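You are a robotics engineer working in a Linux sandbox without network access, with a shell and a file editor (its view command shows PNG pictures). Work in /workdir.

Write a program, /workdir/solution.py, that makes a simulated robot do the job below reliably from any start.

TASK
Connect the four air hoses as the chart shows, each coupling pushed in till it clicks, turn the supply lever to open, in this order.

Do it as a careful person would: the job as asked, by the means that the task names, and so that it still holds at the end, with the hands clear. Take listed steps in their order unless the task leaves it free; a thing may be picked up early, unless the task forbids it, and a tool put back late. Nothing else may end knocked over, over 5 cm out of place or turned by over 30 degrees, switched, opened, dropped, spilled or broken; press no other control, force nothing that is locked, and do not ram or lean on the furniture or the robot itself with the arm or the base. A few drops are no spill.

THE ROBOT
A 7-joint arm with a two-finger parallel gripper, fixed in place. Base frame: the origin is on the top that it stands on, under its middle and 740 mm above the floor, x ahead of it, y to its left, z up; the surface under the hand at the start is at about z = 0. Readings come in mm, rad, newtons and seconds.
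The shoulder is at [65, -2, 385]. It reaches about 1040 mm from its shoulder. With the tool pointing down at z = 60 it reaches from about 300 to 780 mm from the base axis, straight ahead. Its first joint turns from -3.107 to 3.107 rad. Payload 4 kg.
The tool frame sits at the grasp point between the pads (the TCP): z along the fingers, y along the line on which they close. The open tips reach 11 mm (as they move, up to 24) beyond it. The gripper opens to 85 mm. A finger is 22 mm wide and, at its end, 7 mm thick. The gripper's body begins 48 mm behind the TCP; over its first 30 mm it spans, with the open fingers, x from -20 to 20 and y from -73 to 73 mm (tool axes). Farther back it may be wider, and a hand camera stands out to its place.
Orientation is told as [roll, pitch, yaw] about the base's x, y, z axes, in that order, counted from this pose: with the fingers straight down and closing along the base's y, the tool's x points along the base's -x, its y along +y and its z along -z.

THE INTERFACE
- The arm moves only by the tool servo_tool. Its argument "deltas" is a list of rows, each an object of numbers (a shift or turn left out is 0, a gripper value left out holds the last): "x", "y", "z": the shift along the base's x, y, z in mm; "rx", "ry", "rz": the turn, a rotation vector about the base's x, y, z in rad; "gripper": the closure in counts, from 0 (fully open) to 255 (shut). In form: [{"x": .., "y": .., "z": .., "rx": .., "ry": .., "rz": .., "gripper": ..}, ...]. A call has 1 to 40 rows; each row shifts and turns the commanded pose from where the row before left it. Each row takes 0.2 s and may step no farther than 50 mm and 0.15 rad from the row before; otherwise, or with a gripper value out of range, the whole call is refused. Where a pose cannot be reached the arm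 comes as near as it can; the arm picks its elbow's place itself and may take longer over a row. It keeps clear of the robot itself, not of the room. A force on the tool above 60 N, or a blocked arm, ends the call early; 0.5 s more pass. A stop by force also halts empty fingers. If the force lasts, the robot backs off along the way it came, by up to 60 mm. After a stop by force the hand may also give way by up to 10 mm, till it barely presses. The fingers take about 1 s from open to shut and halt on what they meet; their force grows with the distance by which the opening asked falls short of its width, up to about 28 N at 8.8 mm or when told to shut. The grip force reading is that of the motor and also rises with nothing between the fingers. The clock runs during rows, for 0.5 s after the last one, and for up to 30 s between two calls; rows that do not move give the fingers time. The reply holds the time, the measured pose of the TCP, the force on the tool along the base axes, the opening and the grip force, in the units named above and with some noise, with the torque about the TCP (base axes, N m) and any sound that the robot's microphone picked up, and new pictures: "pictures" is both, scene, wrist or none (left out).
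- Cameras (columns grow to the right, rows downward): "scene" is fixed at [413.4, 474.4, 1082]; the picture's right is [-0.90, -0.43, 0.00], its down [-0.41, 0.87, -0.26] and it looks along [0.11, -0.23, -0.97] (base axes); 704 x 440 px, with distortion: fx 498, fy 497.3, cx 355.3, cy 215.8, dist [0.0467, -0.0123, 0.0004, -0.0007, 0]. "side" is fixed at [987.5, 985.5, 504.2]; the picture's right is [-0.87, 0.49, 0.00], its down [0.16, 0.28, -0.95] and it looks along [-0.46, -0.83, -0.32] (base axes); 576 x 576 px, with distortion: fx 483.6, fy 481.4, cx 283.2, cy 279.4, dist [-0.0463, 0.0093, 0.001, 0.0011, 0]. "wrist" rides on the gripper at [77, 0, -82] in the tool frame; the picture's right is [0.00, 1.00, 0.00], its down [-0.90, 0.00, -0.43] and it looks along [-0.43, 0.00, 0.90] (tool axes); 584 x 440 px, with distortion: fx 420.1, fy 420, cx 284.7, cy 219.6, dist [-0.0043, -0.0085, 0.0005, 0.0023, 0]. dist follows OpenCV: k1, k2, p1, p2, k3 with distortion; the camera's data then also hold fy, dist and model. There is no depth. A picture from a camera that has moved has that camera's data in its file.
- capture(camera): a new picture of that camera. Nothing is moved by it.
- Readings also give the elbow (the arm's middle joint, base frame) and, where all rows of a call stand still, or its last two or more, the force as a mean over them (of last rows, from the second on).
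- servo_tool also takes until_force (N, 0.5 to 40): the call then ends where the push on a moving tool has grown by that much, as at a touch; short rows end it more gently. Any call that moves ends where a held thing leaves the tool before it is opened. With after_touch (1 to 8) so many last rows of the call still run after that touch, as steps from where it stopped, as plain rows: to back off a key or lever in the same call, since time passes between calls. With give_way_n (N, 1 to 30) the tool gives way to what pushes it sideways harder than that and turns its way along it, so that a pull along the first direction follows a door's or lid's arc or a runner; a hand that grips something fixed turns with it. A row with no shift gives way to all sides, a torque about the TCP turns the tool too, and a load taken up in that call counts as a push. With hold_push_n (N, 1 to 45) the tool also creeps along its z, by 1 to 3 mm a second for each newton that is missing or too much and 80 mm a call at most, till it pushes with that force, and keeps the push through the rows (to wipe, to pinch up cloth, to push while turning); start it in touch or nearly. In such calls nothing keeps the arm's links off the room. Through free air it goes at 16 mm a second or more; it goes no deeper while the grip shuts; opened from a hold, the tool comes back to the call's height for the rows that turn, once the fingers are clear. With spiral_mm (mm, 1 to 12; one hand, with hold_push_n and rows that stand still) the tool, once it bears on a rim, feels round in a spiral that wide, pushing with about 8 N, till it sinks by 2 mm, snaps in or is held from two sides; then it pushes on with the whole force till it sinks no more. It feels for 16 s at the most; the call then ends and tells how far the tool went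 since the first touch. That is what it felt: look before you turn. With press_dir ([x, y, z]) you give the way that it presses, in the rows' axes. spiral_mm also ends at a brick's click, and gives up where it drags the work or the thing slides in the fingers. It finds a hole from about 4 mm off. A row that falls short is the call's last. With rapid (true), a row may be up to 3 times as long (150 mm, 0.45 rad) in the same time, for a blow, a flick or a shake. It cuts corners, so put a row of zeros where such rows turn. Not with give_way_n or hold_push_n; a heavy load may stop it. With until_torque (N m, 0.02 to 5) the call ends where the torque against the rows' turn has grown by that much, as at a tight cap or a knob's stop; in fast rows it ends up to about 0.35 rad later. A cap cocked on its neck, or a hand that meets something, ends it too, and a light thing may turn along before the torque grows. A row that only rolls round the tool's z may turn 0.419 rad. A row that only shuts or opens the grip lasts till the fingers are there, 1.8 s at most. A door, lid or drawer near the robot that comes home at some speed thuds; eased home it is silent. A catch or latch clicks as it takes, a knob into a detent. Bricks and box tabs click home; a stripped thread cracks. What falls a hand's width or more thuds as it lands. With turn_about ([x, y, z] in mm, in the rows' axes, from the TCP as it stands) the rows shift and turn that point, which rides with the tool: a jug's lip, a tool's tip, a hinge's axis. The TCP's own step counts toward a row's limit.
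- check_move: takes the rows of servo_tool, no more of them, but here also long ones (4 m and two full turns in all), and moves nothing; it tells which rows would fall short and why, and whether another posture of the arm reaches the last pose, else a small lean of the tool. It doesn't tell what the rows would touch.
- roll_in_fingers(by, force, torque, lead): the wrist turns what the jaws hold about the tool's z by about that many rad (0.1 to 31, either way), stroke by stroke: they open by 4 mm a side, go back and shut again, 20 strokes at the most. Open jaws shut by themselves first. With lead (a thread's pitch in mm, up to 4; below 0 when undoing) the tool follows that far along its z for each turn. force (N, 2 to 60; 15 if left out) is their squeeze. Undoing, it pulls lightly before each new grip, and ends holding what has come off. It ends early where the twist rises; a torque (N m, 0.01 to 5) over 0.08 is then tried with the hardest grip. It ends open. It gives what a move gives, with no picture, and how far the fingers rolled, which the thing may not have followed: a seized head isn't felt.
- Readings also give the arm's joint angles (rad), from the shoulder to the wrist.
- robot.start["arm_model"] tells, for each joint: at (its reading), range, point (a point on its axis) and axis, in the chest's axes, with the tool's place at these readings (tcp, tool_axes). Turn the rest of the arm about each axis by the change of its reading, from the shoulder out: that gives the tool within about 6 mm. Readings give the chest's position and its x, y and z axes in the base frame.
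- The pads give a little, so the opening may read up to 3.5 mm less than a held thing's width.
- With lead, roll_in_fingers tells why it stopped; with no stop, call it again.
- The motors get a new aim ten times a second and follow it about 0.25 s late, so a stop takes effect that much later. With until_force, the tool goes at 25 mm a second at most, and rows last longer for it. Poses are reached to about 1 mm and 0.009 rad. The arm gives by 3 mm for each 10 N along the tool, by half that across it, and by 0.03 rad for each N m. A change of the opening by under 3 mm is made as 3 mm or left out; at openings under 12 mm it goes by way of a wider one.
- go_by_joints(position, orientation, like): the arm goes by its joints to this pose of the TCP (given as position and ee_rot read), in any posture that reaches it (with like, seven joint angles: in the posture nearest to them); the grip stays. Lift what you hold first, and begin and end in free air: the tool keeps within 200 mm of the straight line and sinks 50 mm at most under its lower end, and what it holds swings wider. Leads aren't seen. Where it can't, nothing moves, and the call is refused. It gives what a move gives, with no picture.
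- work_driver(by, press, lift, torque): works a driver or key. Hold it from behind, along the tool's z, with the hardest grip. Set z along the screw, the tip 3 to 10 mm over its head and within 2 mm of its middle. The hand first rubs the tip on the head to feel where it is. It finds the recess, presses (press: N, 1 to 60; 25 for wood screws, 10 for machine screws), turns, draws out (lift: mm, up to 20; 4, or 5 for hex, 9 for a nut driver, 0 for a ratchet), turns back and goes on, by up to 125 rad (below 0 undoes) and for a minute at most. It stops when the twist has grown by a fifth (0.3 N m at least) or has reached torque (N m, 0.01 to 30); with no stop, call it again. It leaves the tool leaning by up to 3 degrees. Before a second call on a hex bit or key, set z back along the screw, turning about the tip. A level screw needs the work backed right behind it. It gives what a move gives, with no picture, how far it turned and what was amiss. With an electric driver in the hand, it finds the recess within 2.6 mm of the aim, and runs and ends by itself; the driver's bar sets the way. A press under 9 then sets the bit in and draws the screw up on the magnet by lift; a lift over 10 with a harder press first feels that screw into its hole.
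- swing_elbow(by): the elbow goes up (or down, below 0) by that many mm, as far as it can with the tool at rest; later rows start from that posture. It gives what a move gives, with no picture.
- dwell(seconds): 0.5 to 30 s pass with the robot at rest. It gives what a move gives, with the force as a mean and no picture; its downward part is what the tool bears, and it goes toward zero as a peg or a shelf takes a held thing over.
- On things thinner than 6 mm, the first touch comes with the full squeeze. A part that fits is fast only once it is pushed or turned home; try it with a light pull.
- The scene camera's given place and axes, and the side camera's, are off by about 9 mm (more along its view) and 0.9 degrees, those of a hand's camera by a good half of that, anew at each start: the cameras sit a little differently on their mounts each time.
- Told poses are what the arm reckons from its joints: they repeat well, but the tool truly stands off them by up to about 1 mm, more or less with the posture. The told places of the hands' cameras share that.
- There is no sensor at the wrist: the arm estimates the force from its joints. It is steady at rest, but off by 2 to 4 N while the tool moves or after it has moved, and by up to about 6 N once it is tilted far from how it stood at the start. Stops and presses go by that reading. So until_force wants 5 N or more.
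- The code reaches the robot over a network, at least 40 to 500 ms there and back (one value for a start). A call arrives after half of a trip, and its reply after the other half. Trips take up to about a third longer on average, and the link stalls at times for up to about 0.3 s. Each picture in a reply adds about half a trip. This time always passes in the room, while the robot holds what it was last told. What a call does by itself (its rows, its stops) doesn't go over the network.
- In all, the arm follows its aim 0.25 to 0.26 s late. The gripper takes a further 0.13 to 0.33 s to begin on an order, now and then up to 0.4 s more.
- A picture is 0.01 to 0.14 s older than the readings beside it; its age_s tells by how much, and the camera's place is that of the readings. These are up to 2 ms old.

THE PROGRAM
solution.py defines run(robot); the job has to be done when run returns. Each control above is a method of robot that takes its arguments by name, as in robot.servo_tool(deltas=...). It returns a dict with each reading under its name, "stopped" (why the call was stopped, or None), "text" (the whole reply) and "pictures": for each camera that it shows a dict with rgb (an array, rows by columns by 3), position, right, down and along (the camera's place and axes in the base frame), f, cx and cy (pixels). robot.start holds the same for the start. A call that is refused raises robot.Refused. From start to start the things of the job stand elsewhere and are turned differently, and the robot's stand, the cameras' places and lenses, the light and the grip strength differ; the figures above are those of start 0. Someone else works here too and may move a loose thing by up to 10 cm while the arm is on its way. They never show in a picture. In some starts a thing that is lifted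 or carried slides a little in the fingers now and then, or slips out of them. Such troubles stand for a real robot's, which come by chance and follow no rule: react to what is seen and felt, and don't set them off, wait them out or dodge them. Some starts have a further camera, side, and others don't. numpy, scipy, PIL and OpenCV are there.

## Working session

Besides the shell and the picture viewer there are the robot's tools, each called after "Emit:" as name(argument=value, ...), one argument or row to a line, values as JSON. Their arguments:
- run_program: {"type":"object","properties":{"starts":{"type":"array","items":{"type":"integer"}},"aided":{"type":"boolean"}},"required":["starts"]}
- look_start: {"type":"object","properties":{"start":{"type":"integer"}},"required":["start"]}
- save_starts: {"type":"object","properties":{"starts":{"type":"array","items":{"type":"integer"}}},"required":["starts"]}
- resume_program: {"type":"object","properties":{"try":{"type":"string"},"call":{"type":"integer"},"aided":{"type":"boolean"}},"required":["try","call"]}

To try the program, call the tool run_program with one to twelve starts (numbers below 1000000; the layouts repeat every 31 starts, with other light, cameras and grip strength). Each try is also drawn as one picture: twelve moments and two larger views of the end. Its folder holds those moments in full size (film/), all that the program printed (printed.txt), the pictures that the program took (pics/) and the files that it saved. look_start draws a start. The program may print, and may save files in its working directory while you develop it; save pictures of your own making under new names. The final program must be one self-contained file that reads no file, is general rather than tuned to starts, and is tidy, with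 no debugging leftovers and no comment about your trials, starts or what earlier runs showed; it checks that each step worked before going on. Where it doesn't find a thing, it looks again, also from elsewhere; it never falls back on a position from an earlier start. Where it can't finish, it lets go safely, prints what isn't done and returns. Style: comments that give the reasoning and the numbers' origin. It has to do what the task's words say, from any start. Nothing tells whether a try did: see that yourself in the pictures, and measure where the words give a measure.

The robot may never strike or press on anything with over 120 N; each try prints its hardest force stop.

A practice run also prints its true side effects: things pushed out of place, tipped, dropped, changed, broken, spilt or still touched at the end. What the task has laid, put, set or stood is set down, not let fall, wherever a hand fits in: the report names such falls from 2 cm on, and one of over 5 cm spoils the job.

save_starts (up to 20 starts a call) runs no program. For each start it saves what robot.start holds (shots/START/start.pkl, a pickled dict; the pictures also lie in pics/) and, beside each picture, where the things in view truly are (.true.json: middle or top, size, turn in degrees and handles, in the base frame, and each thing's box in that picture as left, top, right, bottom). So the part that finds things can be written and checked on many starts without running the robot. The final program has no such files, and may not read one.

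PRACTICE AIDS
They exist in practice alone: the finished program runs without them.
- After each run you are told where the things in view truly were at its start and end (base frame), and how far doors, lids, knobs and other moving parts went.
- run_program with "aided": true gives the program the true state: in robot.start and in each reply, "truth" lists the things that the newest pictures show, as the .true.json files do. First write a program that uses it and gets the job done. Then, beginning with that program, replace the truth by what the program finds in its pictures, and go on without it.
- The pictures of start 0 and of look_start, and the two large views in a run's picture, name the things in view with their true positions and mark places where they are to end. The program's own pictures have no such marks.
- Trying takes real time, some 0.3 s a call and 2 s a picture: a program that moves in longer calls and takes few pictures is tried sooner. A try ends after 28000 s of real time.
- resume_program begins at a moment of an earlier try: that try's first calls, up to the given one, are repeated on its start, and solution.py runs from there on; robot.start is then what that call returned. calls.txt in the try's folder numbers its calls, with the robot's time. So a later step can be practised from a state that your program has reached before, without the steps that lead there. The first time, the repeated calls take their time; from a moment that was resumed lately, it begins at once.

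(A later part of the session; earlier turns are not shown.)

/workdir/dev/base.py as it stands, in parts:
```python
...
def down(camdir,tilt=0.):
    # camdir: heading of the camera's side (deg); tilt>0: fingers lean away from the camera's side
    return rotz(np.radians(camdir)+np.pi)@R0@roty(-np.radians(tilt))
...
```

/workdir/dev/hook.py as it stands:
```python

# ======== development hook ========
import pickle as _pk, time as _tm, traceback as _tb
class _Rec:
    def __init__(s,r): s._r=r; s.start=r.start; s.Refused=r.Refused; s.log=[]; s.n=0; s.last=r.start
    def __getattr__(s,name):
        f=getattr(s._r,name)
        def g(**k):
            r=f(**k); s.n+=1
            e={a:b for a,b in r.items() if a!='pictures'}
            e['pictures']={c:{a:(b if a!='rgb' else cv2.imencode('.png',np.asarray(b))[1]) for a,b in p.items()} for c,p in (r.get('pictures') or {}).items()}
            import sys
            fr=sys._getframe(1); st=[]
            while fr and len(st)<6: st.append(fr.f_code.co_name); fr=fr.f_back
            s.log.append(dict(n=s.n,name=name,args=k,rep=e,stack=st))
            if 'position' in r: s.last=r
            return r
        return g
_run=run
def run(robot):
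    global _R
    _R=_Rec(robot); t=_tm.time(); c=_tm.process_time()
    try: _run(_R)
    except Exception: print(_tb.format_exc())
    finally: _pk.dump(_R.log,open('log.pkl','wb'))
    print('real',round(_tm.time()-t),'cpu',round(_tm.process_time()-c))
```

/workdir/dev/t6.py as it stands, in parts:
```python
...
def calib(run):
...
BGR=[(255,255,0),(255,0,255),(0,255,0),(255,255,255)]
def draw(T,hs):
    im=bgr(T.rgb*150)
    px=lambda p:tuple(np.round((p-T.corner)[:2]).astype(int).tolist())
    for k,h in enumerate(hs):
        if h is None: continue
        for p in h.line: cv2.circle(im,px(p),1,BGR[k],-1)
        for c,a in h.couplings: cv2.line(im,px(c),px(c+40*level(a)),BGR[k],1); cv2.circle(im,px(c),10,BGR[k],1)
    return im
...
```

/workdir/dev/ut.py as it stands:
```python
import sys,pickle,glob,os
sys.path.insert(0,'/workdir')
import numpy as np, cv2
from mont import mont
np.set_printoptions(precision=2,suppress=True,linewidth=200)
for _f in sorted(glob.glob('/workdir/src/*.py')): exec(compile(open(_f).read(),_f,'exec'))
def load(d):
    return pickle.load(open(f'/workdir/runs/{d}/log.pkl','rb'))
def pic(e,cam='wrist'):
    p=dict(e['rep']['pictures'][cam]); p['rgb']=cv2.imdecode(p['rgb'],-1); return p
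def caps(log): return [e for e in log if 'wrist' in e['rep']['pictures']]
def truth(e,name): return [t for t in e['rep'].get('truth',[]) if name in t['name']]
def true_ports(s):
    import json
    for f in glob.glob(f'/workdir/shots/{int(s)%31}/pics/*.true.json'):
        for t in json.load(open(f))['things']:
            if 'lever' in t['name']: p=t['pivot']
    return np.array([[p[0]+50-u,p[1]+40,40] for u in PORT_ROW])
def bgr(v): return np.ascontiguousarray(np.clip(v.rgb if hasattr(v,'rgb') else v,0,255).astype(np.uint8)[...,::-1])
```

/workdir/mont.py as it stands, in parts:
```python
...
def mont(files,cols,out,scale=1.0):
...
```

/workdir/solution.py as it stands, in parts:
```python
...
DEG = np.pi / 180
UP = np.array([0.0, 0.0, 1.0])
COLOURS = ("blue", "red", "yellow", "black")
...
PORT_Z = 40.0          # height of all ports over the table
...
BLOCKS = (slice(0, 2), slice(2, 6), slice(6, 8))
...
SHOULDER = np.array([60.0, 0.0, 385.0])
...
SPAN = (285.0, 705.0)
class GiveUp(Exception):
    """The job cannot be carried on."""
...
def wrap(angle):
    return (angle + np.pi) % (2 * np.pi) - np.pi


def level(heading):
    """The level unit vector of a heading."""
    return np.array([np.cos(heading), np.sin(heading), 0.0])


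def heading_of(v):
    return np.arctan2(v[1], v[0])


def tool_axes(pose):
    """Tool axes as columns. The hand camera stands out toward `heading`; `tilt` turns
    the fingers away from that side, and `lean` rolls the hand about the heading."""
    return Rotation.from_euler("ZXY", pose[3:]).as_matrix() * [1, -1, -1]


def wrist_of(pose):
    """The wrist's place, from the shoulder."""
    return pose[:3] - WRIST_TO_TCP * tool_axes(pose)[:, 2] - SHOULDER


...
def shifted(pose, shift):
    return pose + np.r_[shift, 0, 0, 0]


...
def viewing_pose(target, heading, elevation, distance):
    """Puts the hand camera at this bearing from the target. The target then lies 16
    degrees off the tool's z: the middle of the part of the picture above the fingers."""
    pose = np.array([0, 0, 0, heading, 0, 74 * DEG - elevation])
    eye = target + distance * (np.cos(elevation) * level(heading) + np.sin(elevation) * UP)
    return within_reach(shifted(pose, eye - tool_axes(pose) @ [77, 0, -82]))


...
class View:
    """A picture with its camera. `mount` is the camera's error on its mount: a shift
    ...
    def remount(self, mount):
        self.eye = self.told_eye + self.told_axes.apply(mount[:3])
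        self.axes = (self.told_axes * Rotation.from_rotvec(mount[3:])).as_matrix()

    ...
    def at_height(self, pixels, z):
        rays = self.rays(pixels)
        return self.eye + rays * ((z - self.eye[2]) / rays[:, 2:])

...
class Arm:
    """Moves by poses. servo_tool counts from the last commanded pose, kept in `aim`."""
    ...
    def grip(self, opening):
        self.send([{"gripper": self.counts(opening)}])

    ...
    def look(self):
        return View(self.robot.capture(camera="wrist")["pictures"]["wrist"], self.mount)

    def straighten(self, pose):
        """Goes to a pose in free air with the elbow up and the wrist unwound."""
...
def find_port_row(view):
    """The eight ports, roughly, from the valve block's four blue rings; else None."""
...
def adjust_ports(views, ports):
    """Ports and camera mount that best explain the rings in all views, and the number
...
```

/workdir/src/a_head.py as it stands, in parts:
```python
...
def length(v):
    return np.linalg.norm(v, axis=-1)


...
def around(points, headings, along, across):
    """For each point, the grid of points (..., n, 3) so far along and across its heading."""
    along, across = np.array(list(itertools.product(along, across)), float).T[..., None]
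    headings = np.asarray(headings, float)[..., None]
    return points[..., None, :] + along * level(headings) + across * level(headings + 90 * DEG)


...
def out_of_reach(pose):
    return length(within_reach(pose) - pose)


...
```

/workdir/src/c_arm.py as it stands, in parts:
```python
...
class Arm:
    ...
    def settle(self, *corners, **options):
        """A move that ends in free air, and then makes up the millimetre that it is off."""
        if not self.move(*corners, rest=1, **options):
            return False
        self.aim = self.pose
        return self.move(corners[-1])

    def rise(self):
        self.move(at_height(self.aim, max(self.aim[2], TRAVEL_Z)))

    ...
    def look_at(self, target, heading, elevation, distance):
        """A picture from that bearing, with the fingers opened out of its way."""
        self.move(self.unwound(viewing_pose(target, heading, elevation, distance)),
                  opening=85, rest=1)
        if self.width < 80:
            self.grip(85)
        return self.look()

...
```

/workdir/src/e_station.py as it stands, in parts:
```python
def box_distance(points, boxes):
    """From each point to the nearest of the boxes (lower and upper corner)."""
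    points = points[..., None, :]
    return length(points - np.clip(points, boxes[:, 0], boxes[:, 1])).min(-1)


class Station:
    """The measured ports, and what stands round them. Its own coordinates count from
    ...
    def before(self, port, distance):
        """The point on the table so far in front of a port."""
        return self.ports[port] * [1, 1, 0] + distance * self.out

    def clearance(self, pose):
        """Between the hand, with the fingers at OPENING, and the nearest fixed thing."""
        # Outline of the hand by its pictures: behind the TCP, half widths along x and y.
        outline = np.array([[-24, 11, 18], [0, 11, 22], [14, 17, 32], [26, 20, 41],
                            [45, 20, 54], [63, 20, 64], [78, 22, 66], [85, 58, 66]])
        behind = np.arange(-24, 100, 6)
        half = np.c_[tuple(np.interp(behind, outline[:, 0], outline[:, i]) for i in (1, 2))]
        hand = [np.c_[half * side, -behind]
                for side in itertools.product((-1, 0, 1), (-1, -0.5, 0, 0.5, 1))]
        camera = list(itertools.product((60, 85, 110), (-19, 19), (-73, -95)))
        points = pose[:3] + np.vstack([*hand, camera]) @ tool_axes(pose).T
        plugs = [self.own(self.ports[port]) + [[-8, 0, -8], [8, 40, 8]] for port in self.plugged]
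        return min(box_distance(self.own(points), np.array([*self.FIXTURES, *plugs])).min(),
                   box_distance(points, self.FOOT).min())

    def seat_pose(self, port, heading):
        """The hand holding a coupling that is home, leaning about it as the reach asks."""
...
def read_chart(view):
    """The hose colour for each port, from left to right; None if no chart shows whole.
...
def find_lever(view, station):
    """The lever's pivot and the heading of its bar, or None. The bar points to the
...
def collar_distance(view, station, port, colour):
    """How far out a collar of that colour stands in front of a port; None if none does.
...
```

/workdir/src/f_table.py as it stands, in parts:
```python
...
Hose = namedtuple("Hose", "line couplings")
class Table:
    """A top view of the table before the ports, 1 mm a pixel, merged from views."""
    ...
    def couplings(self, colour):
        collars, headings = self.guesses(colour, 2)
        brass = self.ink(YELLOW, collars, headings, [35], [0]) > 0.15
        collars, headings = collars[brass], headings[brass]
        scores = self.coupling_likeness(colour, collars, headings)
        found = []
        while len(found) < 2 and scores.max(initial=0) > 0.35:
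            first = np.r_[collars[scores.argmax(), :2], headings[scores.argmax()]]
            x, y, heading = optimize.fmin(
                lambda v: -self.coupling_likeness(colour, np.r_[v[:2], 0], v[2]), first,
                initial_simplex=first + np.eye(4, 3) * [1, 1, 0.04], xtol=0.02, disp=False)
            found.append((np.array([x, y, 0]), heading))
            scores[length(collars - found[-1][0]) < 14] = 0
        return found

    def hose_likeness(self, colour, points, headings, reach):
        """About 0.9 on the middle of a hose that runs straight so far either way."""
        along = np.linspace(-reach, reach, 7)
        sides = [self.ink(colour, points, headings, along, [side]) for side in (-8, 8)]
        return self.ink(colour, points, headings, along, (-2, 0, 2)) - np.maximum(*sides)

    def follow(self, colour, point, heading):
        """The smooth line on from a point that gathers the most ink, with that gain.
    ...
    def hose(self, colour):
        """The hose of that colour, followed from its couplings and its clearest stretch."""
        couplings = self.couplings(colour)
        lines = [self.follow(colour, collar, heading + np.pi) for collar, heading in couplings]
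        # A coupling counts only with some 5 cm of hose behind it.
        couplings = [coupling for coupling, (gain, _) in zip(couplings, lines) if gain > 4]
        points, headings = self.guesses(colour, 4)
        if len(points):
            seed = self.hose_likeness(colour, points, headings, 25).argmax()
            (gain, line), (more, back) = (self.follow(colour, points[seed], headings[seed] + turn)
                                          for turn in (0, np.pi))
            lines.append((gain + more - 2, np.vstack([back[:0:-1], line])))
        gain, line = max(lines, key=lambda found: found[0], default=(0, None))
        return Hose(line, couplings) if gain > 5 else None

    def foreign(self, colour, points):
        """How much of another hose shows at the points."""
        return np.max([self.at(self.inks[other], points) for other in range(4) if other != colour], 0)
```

View /workdir/v/a.png

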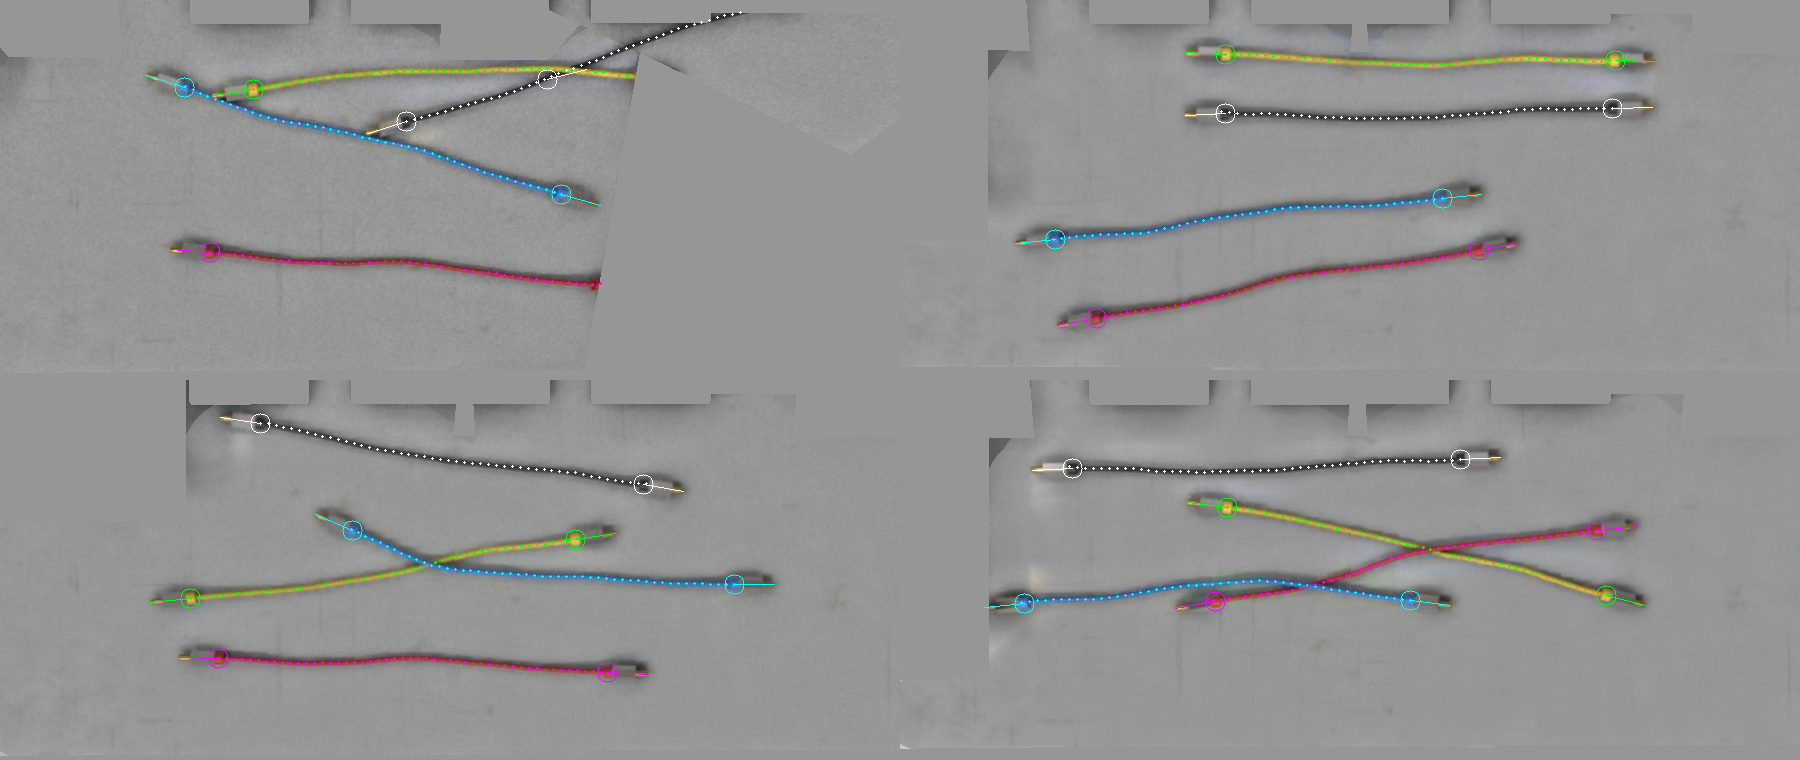

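```bash
cd /workdir && python - <<'E'
s=open('src/f_table.py').read()
s=s.replace("while len(found) < 2 and","while len(found) < 4 and")
s=s.replace('''        return Hose(line, couplings) if gain > 5 else None
''','''        if gain < 5:
            return None
        # Where a hose dips under the yellow one it looks like a coupling, but runs on.
        return Hose(line, [(collar, heading) for collar, heading in couplings
                           if np.all(length(line[8:-8] - collar) > 10)])
''')
open('src/f_table.py','w').write(s)
E
cat > src/g_plan.py <<'E'


# ---------------------------------------------------------------- choosing a move

# grasp: pose on the table; nipple: its heading, or None for a grasp on the bare hose;
# route: poses at CARRY_Z; port: where the coupling goes, or None if it is laid down.
Move = namedtuple("Move", "cost colour grasp nipple route port")


def dragged(end, slack, way):
    """Where a hose's other end lies at each step of the way. It is heavy for so soft a
    hose, so it stays put until the hose is taut and then follows."""
    ends = []
    for point in way:
        gap = end - point
        end = point + gap * np.minimum(1, slack / (length(gap)[..., None] + 1e-9))
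        ends.append(end)
    return np.array(ends)


class Planner:
    """Finds the best next move for one hose. Costs are in mm of room given up."""

    def __init__(self, station, hoses, colour, ports, setbacks):
        self.station, self.colour = station, colour
        self.hose = hoses[colour]
        self.open_ports = [port for port in ports if port not in station.plugged]
        self.anchors = [station.before(port, FORECOURT) for port in ports
                        if port in station.plugged]
        self.setbacks = np.reshape(setbacks, (-1, 3))
        others = [SHOULDER[None]]
        for line in (hose.line for other, hose in hoses.items() if other != colour):
            couplings = around(line[[0, -1]], heading_of(line[[0, -1]] - line[[2, -3]]),
                               (0, 9, 18, 27, 36), (-4, 4))
            others += [line, (line[1:] + line[:-1]) / 2, *couplings]
        self.others = np.vstack(others)
        spots = station.place(list(itertools.product(range(-600, 400, 45), range(90, 430, 45), [0])))
        self.spots = spots[self.open_room(spots) >= 0]

    def open_room(self, points):
        """How far inside the reach and off blocks, table edge and robot the points lie."""
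        radius = length((points - SHOULDER)[..., :2])
        outward = self.station.outward(points)
        return np.min([radius - SPAN[0], SPAN[1] - radius, outward - FORECOURT, 430 - outward,
                       box_distance(points, self.station.FOOT) - 110], axis=0)

    def crowding(self, points):
        """Cost of leaving a coupling there: nil with 60 mm to spare for its grasp. Other
        hoses count less, as they leave gaps and may be gone by then."""
        return (np.clip(60 - self.open_room(points), 0, 200)
                + np.clip(60 - cdist(points, self.others).min(1), 0, 45))

    def finger_room(self, point, heading):
        """From the ground that the fingers come down on and sweep to the next hose."""
        ground = around(point, heading, (-11, 0, 11), np.linspace(-1, 1, 5) * (OPENING / 2 + 7))
        return cdist(ground, self.others).min() - HOSE_WIDTH / 2

    def failures_near(self, point):
        return np.sum(length(self.setbacks - point) < 15)

    def grasps(self, point, heading):
        """The grasps there, camera ahead or behind, that are in reach and hit nothing."""
        poses = [np.r_[point[:2], GRASP_Z, heading + side, 0, 0] for side in (np.pi, 0)]
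        return [pose for pose in poses
                if out_of_reach(pose) < 0.01 and self.station.clearance(pose) > 4]

    def way_out(self, point):
        return point + max(0, FORECOURT - self.station.outward(point)) * self.station.out

    def cheapest(self, costs, grasps, ways, turns, nipple, port):
        """The move along the cheapest way whose turns the last joint can follow."""
        for i in np.argsort(costs)[:np.isfinite(costs).sum()]:
            outward = heading_of(ways[:, i] - SHOULDER)
            options = []
            for grasp in grasps:
                first = outward[0] + wrap(grasp[3] - outward[0])
                options.append((np.abs(first + turns[:, i] - outward).max(), first))
            strain, first = min(options)
            if strain < WRIST_TURN:
                route = [np.r_[point[:2], CARRY_Z, first + turn, 0, 0]
                         for point, turn in zip(ways[:, i], turns[:, i])]
                return [Move(costs[i], self.colour, np.r_[grasps[0][:3], first, 0, 0],
                             nipple, route, port)]
        return []

    def plug_moves(self, collar, nipple, covered):
        """Takes a coupling to a port, straight or by way of a spot that leaves the other
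        end in a good place. The hand turns with the hose, which so gets no twist."""
        point = collar - BEHIND_COLLAR * level(nipple)
        grasps = self.grasps(point, nipple)
        if not grasps or self.finger_room(point, nipple) < 3 or self.failures_near(point):
            return
        start = self.way_out(point)
        ends = self.hose.line[[0, -1]]
        other = self.anchors[0] if self.anchors else ends[length(ends - collar).argmax()]
        # The bend behind the held coupling takes up about 15 mm.
        slack = HOSE_LENGTH - BEHIND_COLLAR - (FORECOURT - SEATED if self.anchors else 15)
        slack = max(slack, length(start - other))
        for port in self.open_ports:
            goal = self.station.before(port, FORECOURT)
            stops = np.vstack([(start + goal) / 2, self.spots])
            ways = np.r_[np.linspace(start, stops, 7), np.linspace(stops, goal, 7)[1:]]
            tails = dragged(other, slack, ways)
            spans = length(ways - tails)
            bearings = np.unwrap(heading_of(ways - tails), axis=0)
            first = wrap(nipple - bearings[0])
            last = wrap(self.station.heading + np.pi - bearings[-1])
            bends = np.r_[np.linspace(first, 0, 7), np.linspace(0, last, 7)[1:]]
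            # Ends that come close together throw the hose into a coil.
            costs = (0.04 * length(np.diff(ways, axis=0)).sum(0)
                     + 0.5 * np.maximum(np.minimum(spans[[0, -1]].min(0), 250) - spans.min(0), 0))
            if self.anchors:
                bends = np.linspace(first, last, len(ways))
                costs[length(tails[-1] - other) > 1] = np.inf
            else:
                costs += (self.crowding(tails[-1]) + 0.04 * length(tails[-1] - other)
                          + 0.4 * np.maximum(280 - spans[-1], 0))
                if covered:   # best drawn out from under the others before it turns back
                    drawn = np.linspace(stops, tails[6], 30).reshape(-1, 3)
                    costs += 30 * (cdist(drawn, self.others).min(1).reshape(30, -1).min(0) < 9)
            turns = bearings + bends - bearings[0] - bends[0]
            yield from self.cheapest(costs, grasps, ways, turns, nipple, port)

    def shift_moves(self, line):
        """Pinches the hose and drags it, so that the line's last end comes to lie free."""
        for i in range(3, len(line) - 3):
            point, heading = line[i], heading_of(line[i + 2] - line[i - 2])
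            if self.anchors:
                other = self.anchors[0] - (FORECOURT - SEATED) * self.station.out
                slack = length(line[0] - other) + 8 * i - 35   # spare, not to tug at the plug
                rest = max(HOSE_LENGTH - 35 - slack, 24)
            else:
                other, slack, rest = line[0], 8 * i, 8 * (len(line) - 1 - i)
            grasps = self.grasps(point, heading) if slack > 90 else []
            if not grasps:
                continue
            ways = np.linspace(self.way_out(point), self.spots, 7)
            tails = dragged(other, np.inf if self.anchors else slack, ways)
            spans = length(ways - tails)
            bearings = np.unwrap(heading_of(ways - tails), axis=0)
            turns = bearings - bearings[0] - np.linspace(0, wrap(heading - bearings[0]), len(ways))
            # A short end rides along with the hand; a long one trails behind.
            stiff = np.clip((200 - rest) / 120, 0, 1)
            ends = (stiff * (self.spots + rest * level(bearings[-1]))
                    + (1 - stiff) * dragged(line[-1], rest, ways)[-1])
            costs = (2 * self.crowding(ends) + 0.15 * rest + 0.04 * length(self.spots - point)
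                     + 0.4 * np.maximum(slack - spans[-1], 0)
                     + 0.3 * np.maximum(np.minimum(spans[0], spans[-1]) - spans.min(0), 0)
                     + 50 * np.clip(5 - self.finger_room(point, heading), 0, 6)
                     + 200 * self.failures_near(point))
            if self.anchors:
                costs[spans[-1] > slack] = np.inf
            else:
                costs += 0.2 * self.crowding(tails[-1])
            costs[length(self.spots - point) < 40] = np.inf
            yield from self.cheapest(costs, grasps, ways, turns, None, None)

    def best(self, covered):
        """The hose's best move, its cost now telling how soon it is due; else None."""
        moves = [move for coupling in self.hose.couplings
                 for move in self.plug_moves(*coupling, covered)]
        lines = [self.hose.line, self.hose.line[::-1]]
        if self.anchors:
            lines = [min(lines, key=lambda line: length(line[0] - self.anchors[0]))]
        moves = moves or [move for line in lines for move in self.shift_moves(line)]
        if not moves:
            return None
        move = min(moves, key=lambda move: move.cost)
        # A hose that is begun is finished first. Then those near the blocks are due, and
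        # first of all if they have to be shifted: finished loops would lie over them.
        due = self.station.outward(self.hose.line).mean() + 40 * covered - 70 * (move.port is None)
        return move._replace(cost=0.4 * move.cost + (-60 if self.anchors else due))
E
cat > src/h_job.py <<'E'


# ---------------------------------------------------------------- the job

class Job:
    def __init__(self, robot):
        self.arm = Arm(robot)
        self.station = None
        self.wanted = None      # the hose colour for each port
        self.setbacks = []      # places on the table where a grasp came to nothing
        self.lever_open = False

    def find_station(self):
        """Looks over the table for the ports, then measures them from close by."""
        arm = self.arm
        for heading, y, x in itertools.product((90, -90, 0), (60, -140, 260), (500, 380, 620)):
            arm.straighten(viewing_pose(np.array([x, y, PORT_Z]), heading * DEG, 55 * DEG, 480))
            views = [arm.look()]
            ports = find_port_row(views[0])
            if ports is not None:
                break
        else:
            raise GiveUp("the ports were not found")
        facing = heading_of(np.cross(ports[-1] - ports[0], UP))
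        # Block, angle off its face's normal, elevation and distance.
        bearings = [(2, -35, 50, 210), (2, 0, 54, 200), (1, 45, 45, 230), (1, 0, 35, 220),
                    (1, -45, 50, 230), (0, 0, 54, 200), (0, 50, 45, 230)]
        for aside in (0, -15, 15):
            for block, angle, elevation, distance in bearings:
                views.append(arm.look_at(ports[BLOCKS[block]].mean(0),
                                         facing + (angle + aside) * DEG, elevation * DEG, distance))
            for _ in range(2):
                ports, arm.mount, sightings = adjust_ports(views, ports)
                for view in views:
                    view.remount(arm.mount)
            if sightings.min() >= 2:
                self.station = Station(ports)
                arm.rise()
                return
        raise GiveUp("not all ports could be measured")

    def study_chart(self):
        """The chart stands to the left of the blocks."""
        for left, angle, distance in ((370, 35, 470), (420, 25, 600), (300, 15, 560),
                                      (520, 45, 600), (100, 0, 600), (-300, 0, 600)):
            self.wanted = read_chart(self.arm.look_at(
                self.station.place([left, -110, 150]), self.station.heading + angle * DEG,
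                40 * DEG, distance))
            if self.wanted is not None:
                return
        raise GiveUp("the chart could not be read")

    def look_down(self, target, heading, distance, elevation=90 * DEG):
        """A picture from above, the hand turned off that heading only as the reach asks."""
        def awkward(turn):
            pose = viewing_pose(target, heading + turn, elevation, distance)
            wound = abs(wrap(pose[3] - heading_of(wrist_of(pose)))) > WRIST_TURN - 10 * DEG
            return out_of_reach(pose) + 15 * abs(turn) + 1000 * wound

        turn = min(np.arange(-11, 13) * 15 * DEG, key=awkward)
        return self.arm.look_at(target, heading + turn, elevation, distance)

    def next_move(self):
        """Surveys the table, from more places if a hose doesn't show whole, and chooses."""
        station, views, move = self.station, [], None
        for places in ([(160, 200), (-160, 200)], [(300, 150), (0, 370), (-340, 320), (-300, 130)]):
            targets = [station.place([*place, 0]) for place in places]
            if length(targets[-1] - self.arm.aim[:3]) < length(targets[0] - self.arm.aim[:3]):
                targets.reverse()
            views += [self.arm.look_at(target, station.heading, 85 * DEG, 510) for target in targets]
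            self.check_plugs([port for port in station.plugged if not any(
                collar_distance(view, station, port, self.wanted[port]) for view in views)])
            table = Table(station, views)
            hoses = {colour: hose for colour in range(4) if (hose := table.hose(colour))}
            moves = []
            for colour, hose in hoses.items():
                ports = np.flatnonzero(self.wanted == colour).tolist()
                if not station.plugged.issuperset(ports):
                    planner = Planner(station, hoses, colour, ports, self.setbacks)
                    moves.append(planner.best(covered=table.foreign(colour, hose.line).max() > 0.6))
            move = min(filter(None, moves), key=lambda move: move.cost, default=None)
            NOTE(self, table, hoses, moves, move)
            if move and (move.port is not None or len(hoses[move.colour].line) > 42):
                break
        return move

    def confirm(self, move):
        """The grasp as a close look finds it now; None if the hose is gone or hemmed in."""
        point = move.grasp[:3] * [1, 1, 0]
        table = Table(self.station, [self.look_down(point, move.grasp[3], 260)])
        if move.nipple is None:
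            headings = move.grasp[3] + np.arange(-24, 25, 3) * DEG
            points = around(point, move.grasp[3], [0], np.arange(-16, 16.1, 0.5))
            scores = table.hose_likeness(move.colour, points[:, None], headings, 14)
            i, j = np.unravel_index(scores.argmax(), scores.shape)
            found = [(points[i], headings[j] - move.grasp[3])] if scores.max() > 0.4 else []
        else:
            found = [(collar - BEHIND_COLLAR * level(nipple), wrap(nipple - move.nipple))
                     for collar, nipple in table.couplings(move.colour)]
        for place, turn in found:
            grasp = np.r_[place[:2], GRASP_Z, move.grasp[3] + turn, 0, 0]
            ground = around(place, grasp[3], range(-10, 11, 2), range(-16, 17, 2))
            crowded = np.mean(table.foreign(move.colour, ground) > 0.7) > 0.08
            NOTE(self, 'confirm', place - point, turn / DEG, np.mean(table.foreign(move.colour, ground) > 0.7), self.station.clearance(grasp))
            if (length(place - point) < 25 and abs(turn) < 25 * DEG and out_of_reach(grasp) < 1
                    and self.station.clearance(grasp) > 2 and not (crowded and move.nipple is not None)):
                return grasp
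        return None

    def holds(self, width):
        """The pads give a little, and a hose with them."""
        return -2.5 < self.arm.width - width < 0.8

    def take(self, move):
        """Grasps the coupling's collar or the hose. If that fails, it leaves it lying."""
        arm = self.arm
        grasp = self.confirm(move)
        if grasp is None:
            return False
        arm.move(at_height(grasp, TRAVEL_Z), opening=OPENING)
        if arm.width > OPENING + 3:
            arm.grip(OPENING)
        if arm.settle(at_height(grasp, GRASP_Z + 16)):
            # Fingers that land on something stop higher than the table would stop them.
            arm.move(shifted(grasp, -0.5 * UP), until_force=10, rest=1)
            if arm.pose[2] < GRASP_Z + 1.2:
                arm.grip(0)
                NOTE(self, 'grip', arm.width, arm.pose - grasp, arm.force)
                if self.holds(COLLAR_WIDTH) or move.nipple is None and self.holds(HOSE_WIDTH):
                    return True
        NOTE(self, 'take failed', arm.pose - grasp, arm.force, arm.reply['stopped'])
        self.let_go()
        return False

    def let_go(self):
        if self.arm.width < OPENING - 2:
            self.arm.grip(OPENING)
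        self.arm.rise()

    def lay_down(self):
        """Lowers the hand till it meets the table or a hose on it, and lets go."""
        self.arm.move(at_height(self.arm.aim, GRASP_Z + 1), until_force=8)
        self.let_go()

    def push(self, seat):
        """Pushes the held coupling on; True at the click. The arm gives about 1 mm for
        each newton, so the aim goes far past the seat, in steps that watch the force."""
        arm, out = self.arm, self.station.out
        for _ in range(12):
            going = arm.move(shifted(arm.aim, -4 * out), pace=0.06, rest=1)
            short, force = (arm.pose - seat)[:3] @ out, arm.force @ out
            NOTE(self, 'push', arm.pose[:3] - seat[:3], arm.force, arm.width, arm.reply.get('heard'))
            if "snap" in str(arm.reply.get("heard")):
                return True
            # Clicks come at up to 24 N. A nipple beside the hole stops 13 mm short.
            if not going or force > (15 if short > 11.5 else 32) or short < -6:
                break
        return False

    def ease_off(self, seat):
        """Takes the push off, but for 2 mm: a pull of a few newtons would unplug it."""
        depth = (self.arm.pose - self.arm.aim)[:3] @ self.station.out - 2
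        self.arm.move(np.r_[self.arm.aim[:3] + depth * self.station.out, seat[3:]], pace=0.3)

    def insert(self, seat):
        """Plugs the held coupling in. Lets go of it only if that has worked."""
        arm, out = self.arm, self.station.out
        if not arm.settle(shifted(seat, 22 * out), pace=0.5) or not self.holds(COLLAR_WIDTH):
            return False
        arm.move(shifted(seat, 6 * out), pace=0.08)
        for tries_left in (2, 1, 0):
            clicked = "snap" in str(arm.reply.get("heard")) or self.push(seat)
            self.ease_off(seat)
            short = (arm.pose - seat)[:3] @ out
            if clicked or (short < 11.5 and not tries_left):
                arm.grip(OPENING)
                arm.move(shifted(arm.aim, 3 * out - 30 * tool_axes(seat)[:, 2]))
                return clicked
            if short > 11.5:
                return False
            # It is in the hole but jams, being askew in the fingers. The hole holds it
            # while they take it anew, where a coupling stands just before its click.
            arm.grip(OPENING)
            arm.settle(shifted(seat, 7 * out), pace=0.2)
            arm.grip(0)
        return False

    def carry_out(self, move):
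        arm, station = self.arm, self.station
        if not self.take(move):
            self.setbacks.append(move.grasp[:3] * [1, 1, 0])
            return
        route = [at_height(arm.aim, CARRY_Z), *move.route]
        if move.port is None:
            arm.move(*route, pace=0.7)
            self.lay_down()
            return
        inward = route[-1][3] + wrap(2 * (station.heading - route[-1][3])) / 2
        seat = station.seat_pose(move.port, inward)
        for pose, lean in zip(route[-4:], np.linspace(0, seat[4], 5)[1:]):
            pose[4] = lean
        if arm.move(*route, pace=0.8) and self.insert(seat):
            station.plugged.add(move.port)
            arm.rise()
        elif arm.width > OPENING - 2:   # left in its port without a click
            arm.rise()
            station.plugged.add(move.port)
            self.check_plugs([move.port])
        else:
            NOTE(self, 'carry failed', arm.width, arm.reply['text'][-300:])
            arm.move(shifted(arm.aim, 25 * station.out), pace=0.3)
            arm.move(at_height(arm.aim, CARRY_Z), route[-5], pace=0.7)
            self.lay_down()

    def check_plugs(self, ports):
        """Looks closely at these plugged couplings. One that stands out is pushed home;
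        one that is gone or stays out no longer counts as plugged."""
        arm, station = self.arm, self.station
        for block in BLOCKS:
            view = None
            for port in set(range(8)[block]) & set(ports):
                for attempt in range(3):
                    view = view or self.look_down(
                        station.ports[block].mean(0) + SEATED * station.out,
                        station.heading + 0.3 * attempt, 240, 80 * DEG)
                    distance = collar_distance(view, station, port, self.wanted[port])
                    NOTE(self, 'check', port, distance)
                    # Before its click a coupling stands 6 mm farther out.
                    if distance and distance < SEATED + 3:
                        break
                    view = None
                    if distance and attempt < 2:
                        seat = station.seat_pose(port, station.heading)
                        grasp = shifted(seat, (distance - SEATED) * station.out)
                        above = shifted(grasp, -110 * tool_axes(seat)[:, 2])
                        arm.move(above, opening=OPENING, rest=4)
                        if arm.settle(grasp, pace=0.5):
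                            arm.grip(0)
                            self.push(seat)
                            self.ease_off(seat)
                            arm.grip(OPENING)
                        arm.move(above)
                else:
                    station.plugged.discard(port)

    def connect_hoses(self):
        # Eight moves if all goes well; the rest is for shifting hoses and for mishaps.
        for _ in range(45):
            move = self.next_move()
            if move:
                self.carry_out(move)
            elif self.setbacks:
                self.setbacks.clear()
            else:
                raise GiveUp("no loose hose shows where it can be taken")
            if len(self.station.plugged) == 8:
                self.check_plugs(range(8))
                if len(self.station.plugged) == 8:
                    return
        raise GiveUp("the hoses could not all be connected")

    def open_lever(self):
        """Takes the bar near its end and leads it round its pivot to the label OPEN."""
        arm, station = self.arm, self.station
        for attempt in range(5):
            view = self.look_down(station.place([-35, -25, LEVER_Z]),
                                  station.heading + 0.2 * attempt, 220, 85 * DEG)
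            lever = find_lever(view, station)
            NOTE(self, 'lever', lever)
            if lever is None:
                continue
            pivot, heading = lever
            turn = wrap(station.heading - heading)
            if abs(turn) < 4 * DEG:
                self.lever_open = True
                return
            # The tips end 2 mm under the bar; 2 degrees more make up the play in the pads.
            arc = [np.r_[(pivot + 34 * level(angle))[:2], LEVER_Z + 18, angle, 0, 0]
                   for angle in heading + np.linspace(0, turn + 2 * DEG, 16)]
            arm.move(shifted(arc[0], 50 * UP), opening=30, rest=4)
            if arm.settle(shifted(arc[0], 20 * UP)) and arm.move(arc[0], until_force=10):
                arm.grip(0)
                if abs(arm.width - LEVER[1]) < 3:
                    arm.move(*arc[1:], until_force=30, rest=2)
                    NOTE(self, 'turned', arm.pose - arc[-1], arm.force, arm.reply['wrist_torque'], arm.reply['stopped'], arm.reply.get('heard'))
                arm.grip(30)
            arm.move(shifted(arm.aim, 60 * UP))
        raise GiveUp("the lever could not be turned")

    def withdraw(self):
        """Sets down what the hand may hold and lifts it clear."""
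        if self.arm.width < OPENING - 2 and self.arm.aim[2] < LEVER_Z:
            self.lay_down()
        self.arm.move(at_height(self.arm.aim, max(self.arm.aim[2], 250)))

    def left_undone(self):
        plugged = self.station.plugged if self.station else ()
        undone = [f"port {name}" for port, name in enumerate(PORT_NAMES) if port not in plugged]
        return undone + ["the supply lever"] * (not self.lever_open)


def run(robot):
    job = Job(robot)
    try:
        job.find_station()
        job.study_chart()
        job.connect_hoses()
        job.open_lever()
        print("All four hoses are connected as the chart shows, and the supply is open.")
    except (GiveUp, robot.Refused) as reason:
        print(f"Stopped: {reason}. Not done: {', '.join(job.left_undone())}.")
        job.arm.aim = job.arm.pose
    job.withdraw()
E
cat >> dev/hook.py <<'E'
np.set_printoptions(precision=1,suppress=True,linewidth=200)
_NOTES=[]
def NOTE(job,*a):
    if not isinstance(a[0],str):
        T,hs,moves,mv=a
        im=np.ascontiguousarray(np.clip(T.rgb*150,0,255).astype(np.uint8)[...,::-1]); C=[(255,255,0),(255,0,255),(0,255,0),(255,255,255)]
        px=lambda p:tuple(np.round((p[:2]-T.corner[:2])).astype(int).tolist())
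        for r in SPAN: cv2.circle(im,px(SHOULDER),int(r),(90,90,90),1)
        for k,h in hs.items():
            for p in h.line: cv2.circle(im,px(p),1,C[k],-1)
            for c,q in h.couplings: cv2.line(im,px(c),px(c+40*level(q)),C[k],1); cv2.circle(im,px(c),10,C[k],1)
        if mv:
            cv2.circle(im,px(mv.grasp),18,(0,128,255),2)
            for p in mv.route: cv2.line(im,px(p),px(p[:3]+14*level(p[3])),(0,128,255),1); cv2.circle(im,px(p),3,(0,128,255),-1)
        cv2.putText(im,str(_R.n),(300,500),0,1,(0,0,0),2)
        cv2.imwrite(f'plan{_R.n:03d}.png',im)
        a=('PLAN',[(COLOURS[m.colour][:3],m.port,int(m.cost)) for m in moves if m],'->',mv and (COLOURS[mv.colour],mv.port))
    with open('notes.txt','a') as f: print(_R.n,job.arm.reply['time_s'],*[round(float(x),2) if isinstance(x,(float,np.floating)) else x for x in a],file=f)
E
cat > mk.sh <<'E'
cd /workdir; cat src/*.py dev/hook.py > solution.py; python -m pyflakes solution.py 2>/dev/null; python -c "import ast;ast.parse(open('/workdir/solution.py').read())"
E
sh mk.sh
cat > dev/t7.py <<'E'
from t6 import *
ims=[]
for s in (10,12,13,6):
    run=f'009_start{s}'; P,m=calib(run); c=caps(load(run)); S=Station(P)
    T=Table(S,[View(pic(e),m) for e in c[9:11]]); t=time.time()
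    hs={k:T.hose(k) for k in range(4)}; W=np.array([3,0,0,1,3,2,1,2]); im=draw(T,list(hs.values()))
    px=lambda p:tuple(np.round((p[:2]-T.corner[:2])).astype(int).tolist())
    for k in range(4):
        cov=T.foreign(k,hs[k].line).max()
        mv=Planner(S,hs,k,np.flatnonzero(W==k).tolist(),[]).best(cov>.6); print(s,k,cov,mv and (mv.cost,mv.port),time.time()-t)
        if mv:
            cv2.circle(im,px(mv.grasp),18,BGR[k],2)
            for p in mv.route: cv2.line(im,px(p),px(p[:3]+14*level(p[3])),BGR[k],1); cv2.circle(im,px(p),3,BGR[k],-1)
    for r in SPAN: cv2.circle(im,px(SHOULDER),int(r),(90,90,90),1)
    ims.append(im[:450,200:1100])
mont(ims,2,'/workdir/v/a.png')
E
cd dev; python t7.py
```

```text
10 0 0.0 (np.float64(158.95729894472186), 2) 0.4874396324157715
10 1 0.039266128 (np.float64(256.94072902356453), 6) 0.49088382720947266
10 2 0.1643392 (np.float64(-8.523188094239767), None) 0.5572664737701416
10 3 0.69938296 (np.float64(147.9346282241978), 4) 0.568021297454834
12 0 0.0 (np.float64(200.94353377764568), 1) 0.4404308795928955
12 1 0.030511158 (np.float64(266.8032525621785), 3) 0.4463787078857422
12 2 0.16722119 None 0.5082659721374512
12 3 0.061941426 (np.float64(112.44774351606017), 0) 0.5143992900848389
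13 0 0.0 (np.float64(177.13878486884943), 1) 0.5034427642822266
13 1 0.04498534 (np.float64(265.64162037181615), 6) 0.5096566677093506
13 2 0.589147 (np.float64(180.9577131288471), 7) 0.5154023170471191
13 3 0.036576997 (np.float64(88.0197928551163), 0) 0.5188312530517578
6 0 0.0 (np.float64(210.72419376295184), 2) 0.4443035125732422
6 1 0.82187593 (np.float64(236.4359040499728), 3) 0.4561281204223633
6 2 0.781024 (np.float64(196.01571304173126), 5) 0.4771256446838379
6 3 0.04116664 (np.float64(92.05281014857215), 0) 0.48110008239746094
```

View /workdir/v/a.png

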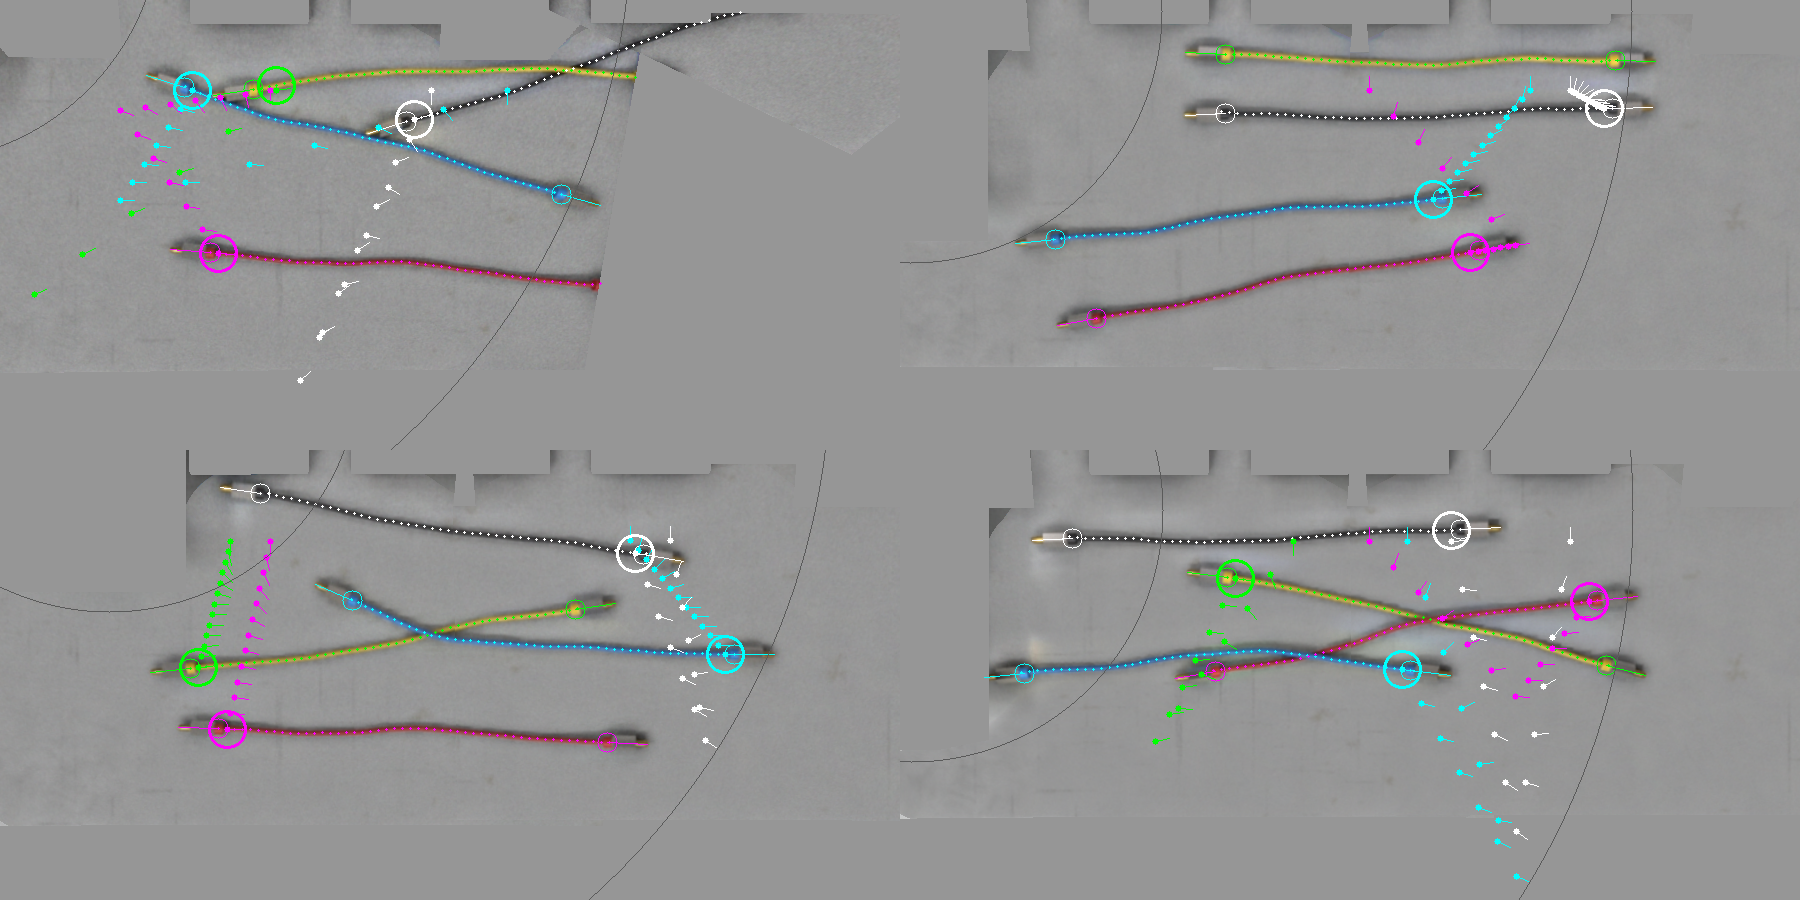

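```bash
cd /workdir && python - <<'E'
s=open('src/e_station.py').read()
s=s.replace("[78, 22, 66], [85, 58, 66]])","[78, 22, 66], [85, 40, 42]])")
s=s.replace('''        points = pose[:3] + np.vstack([*hand, camera])''','''        socket = list(itertools.product([-60], (-19, 19), [-85]))
        points = pose[:3] + np.vstack([*hand, camera, socket])''')
open('src/e_station.py','w').write(s)
E
sh mk.sh; cd dev; python t7.py | grep '^12'
```

```text
12 0 0.0 (np.float64(200.94353377764568), 1) 0.43018078804016113
12 1 0.030511158 (np.float64(266.8032525621785), 3) 0.43621349334716797
12 2 0.16722119 (np.float64(62.061091770885426), 7) 0.44067811965942383
12 3 0.061941426 (np.float64(112.44774351606017), 0) 0.4468502998352051
```

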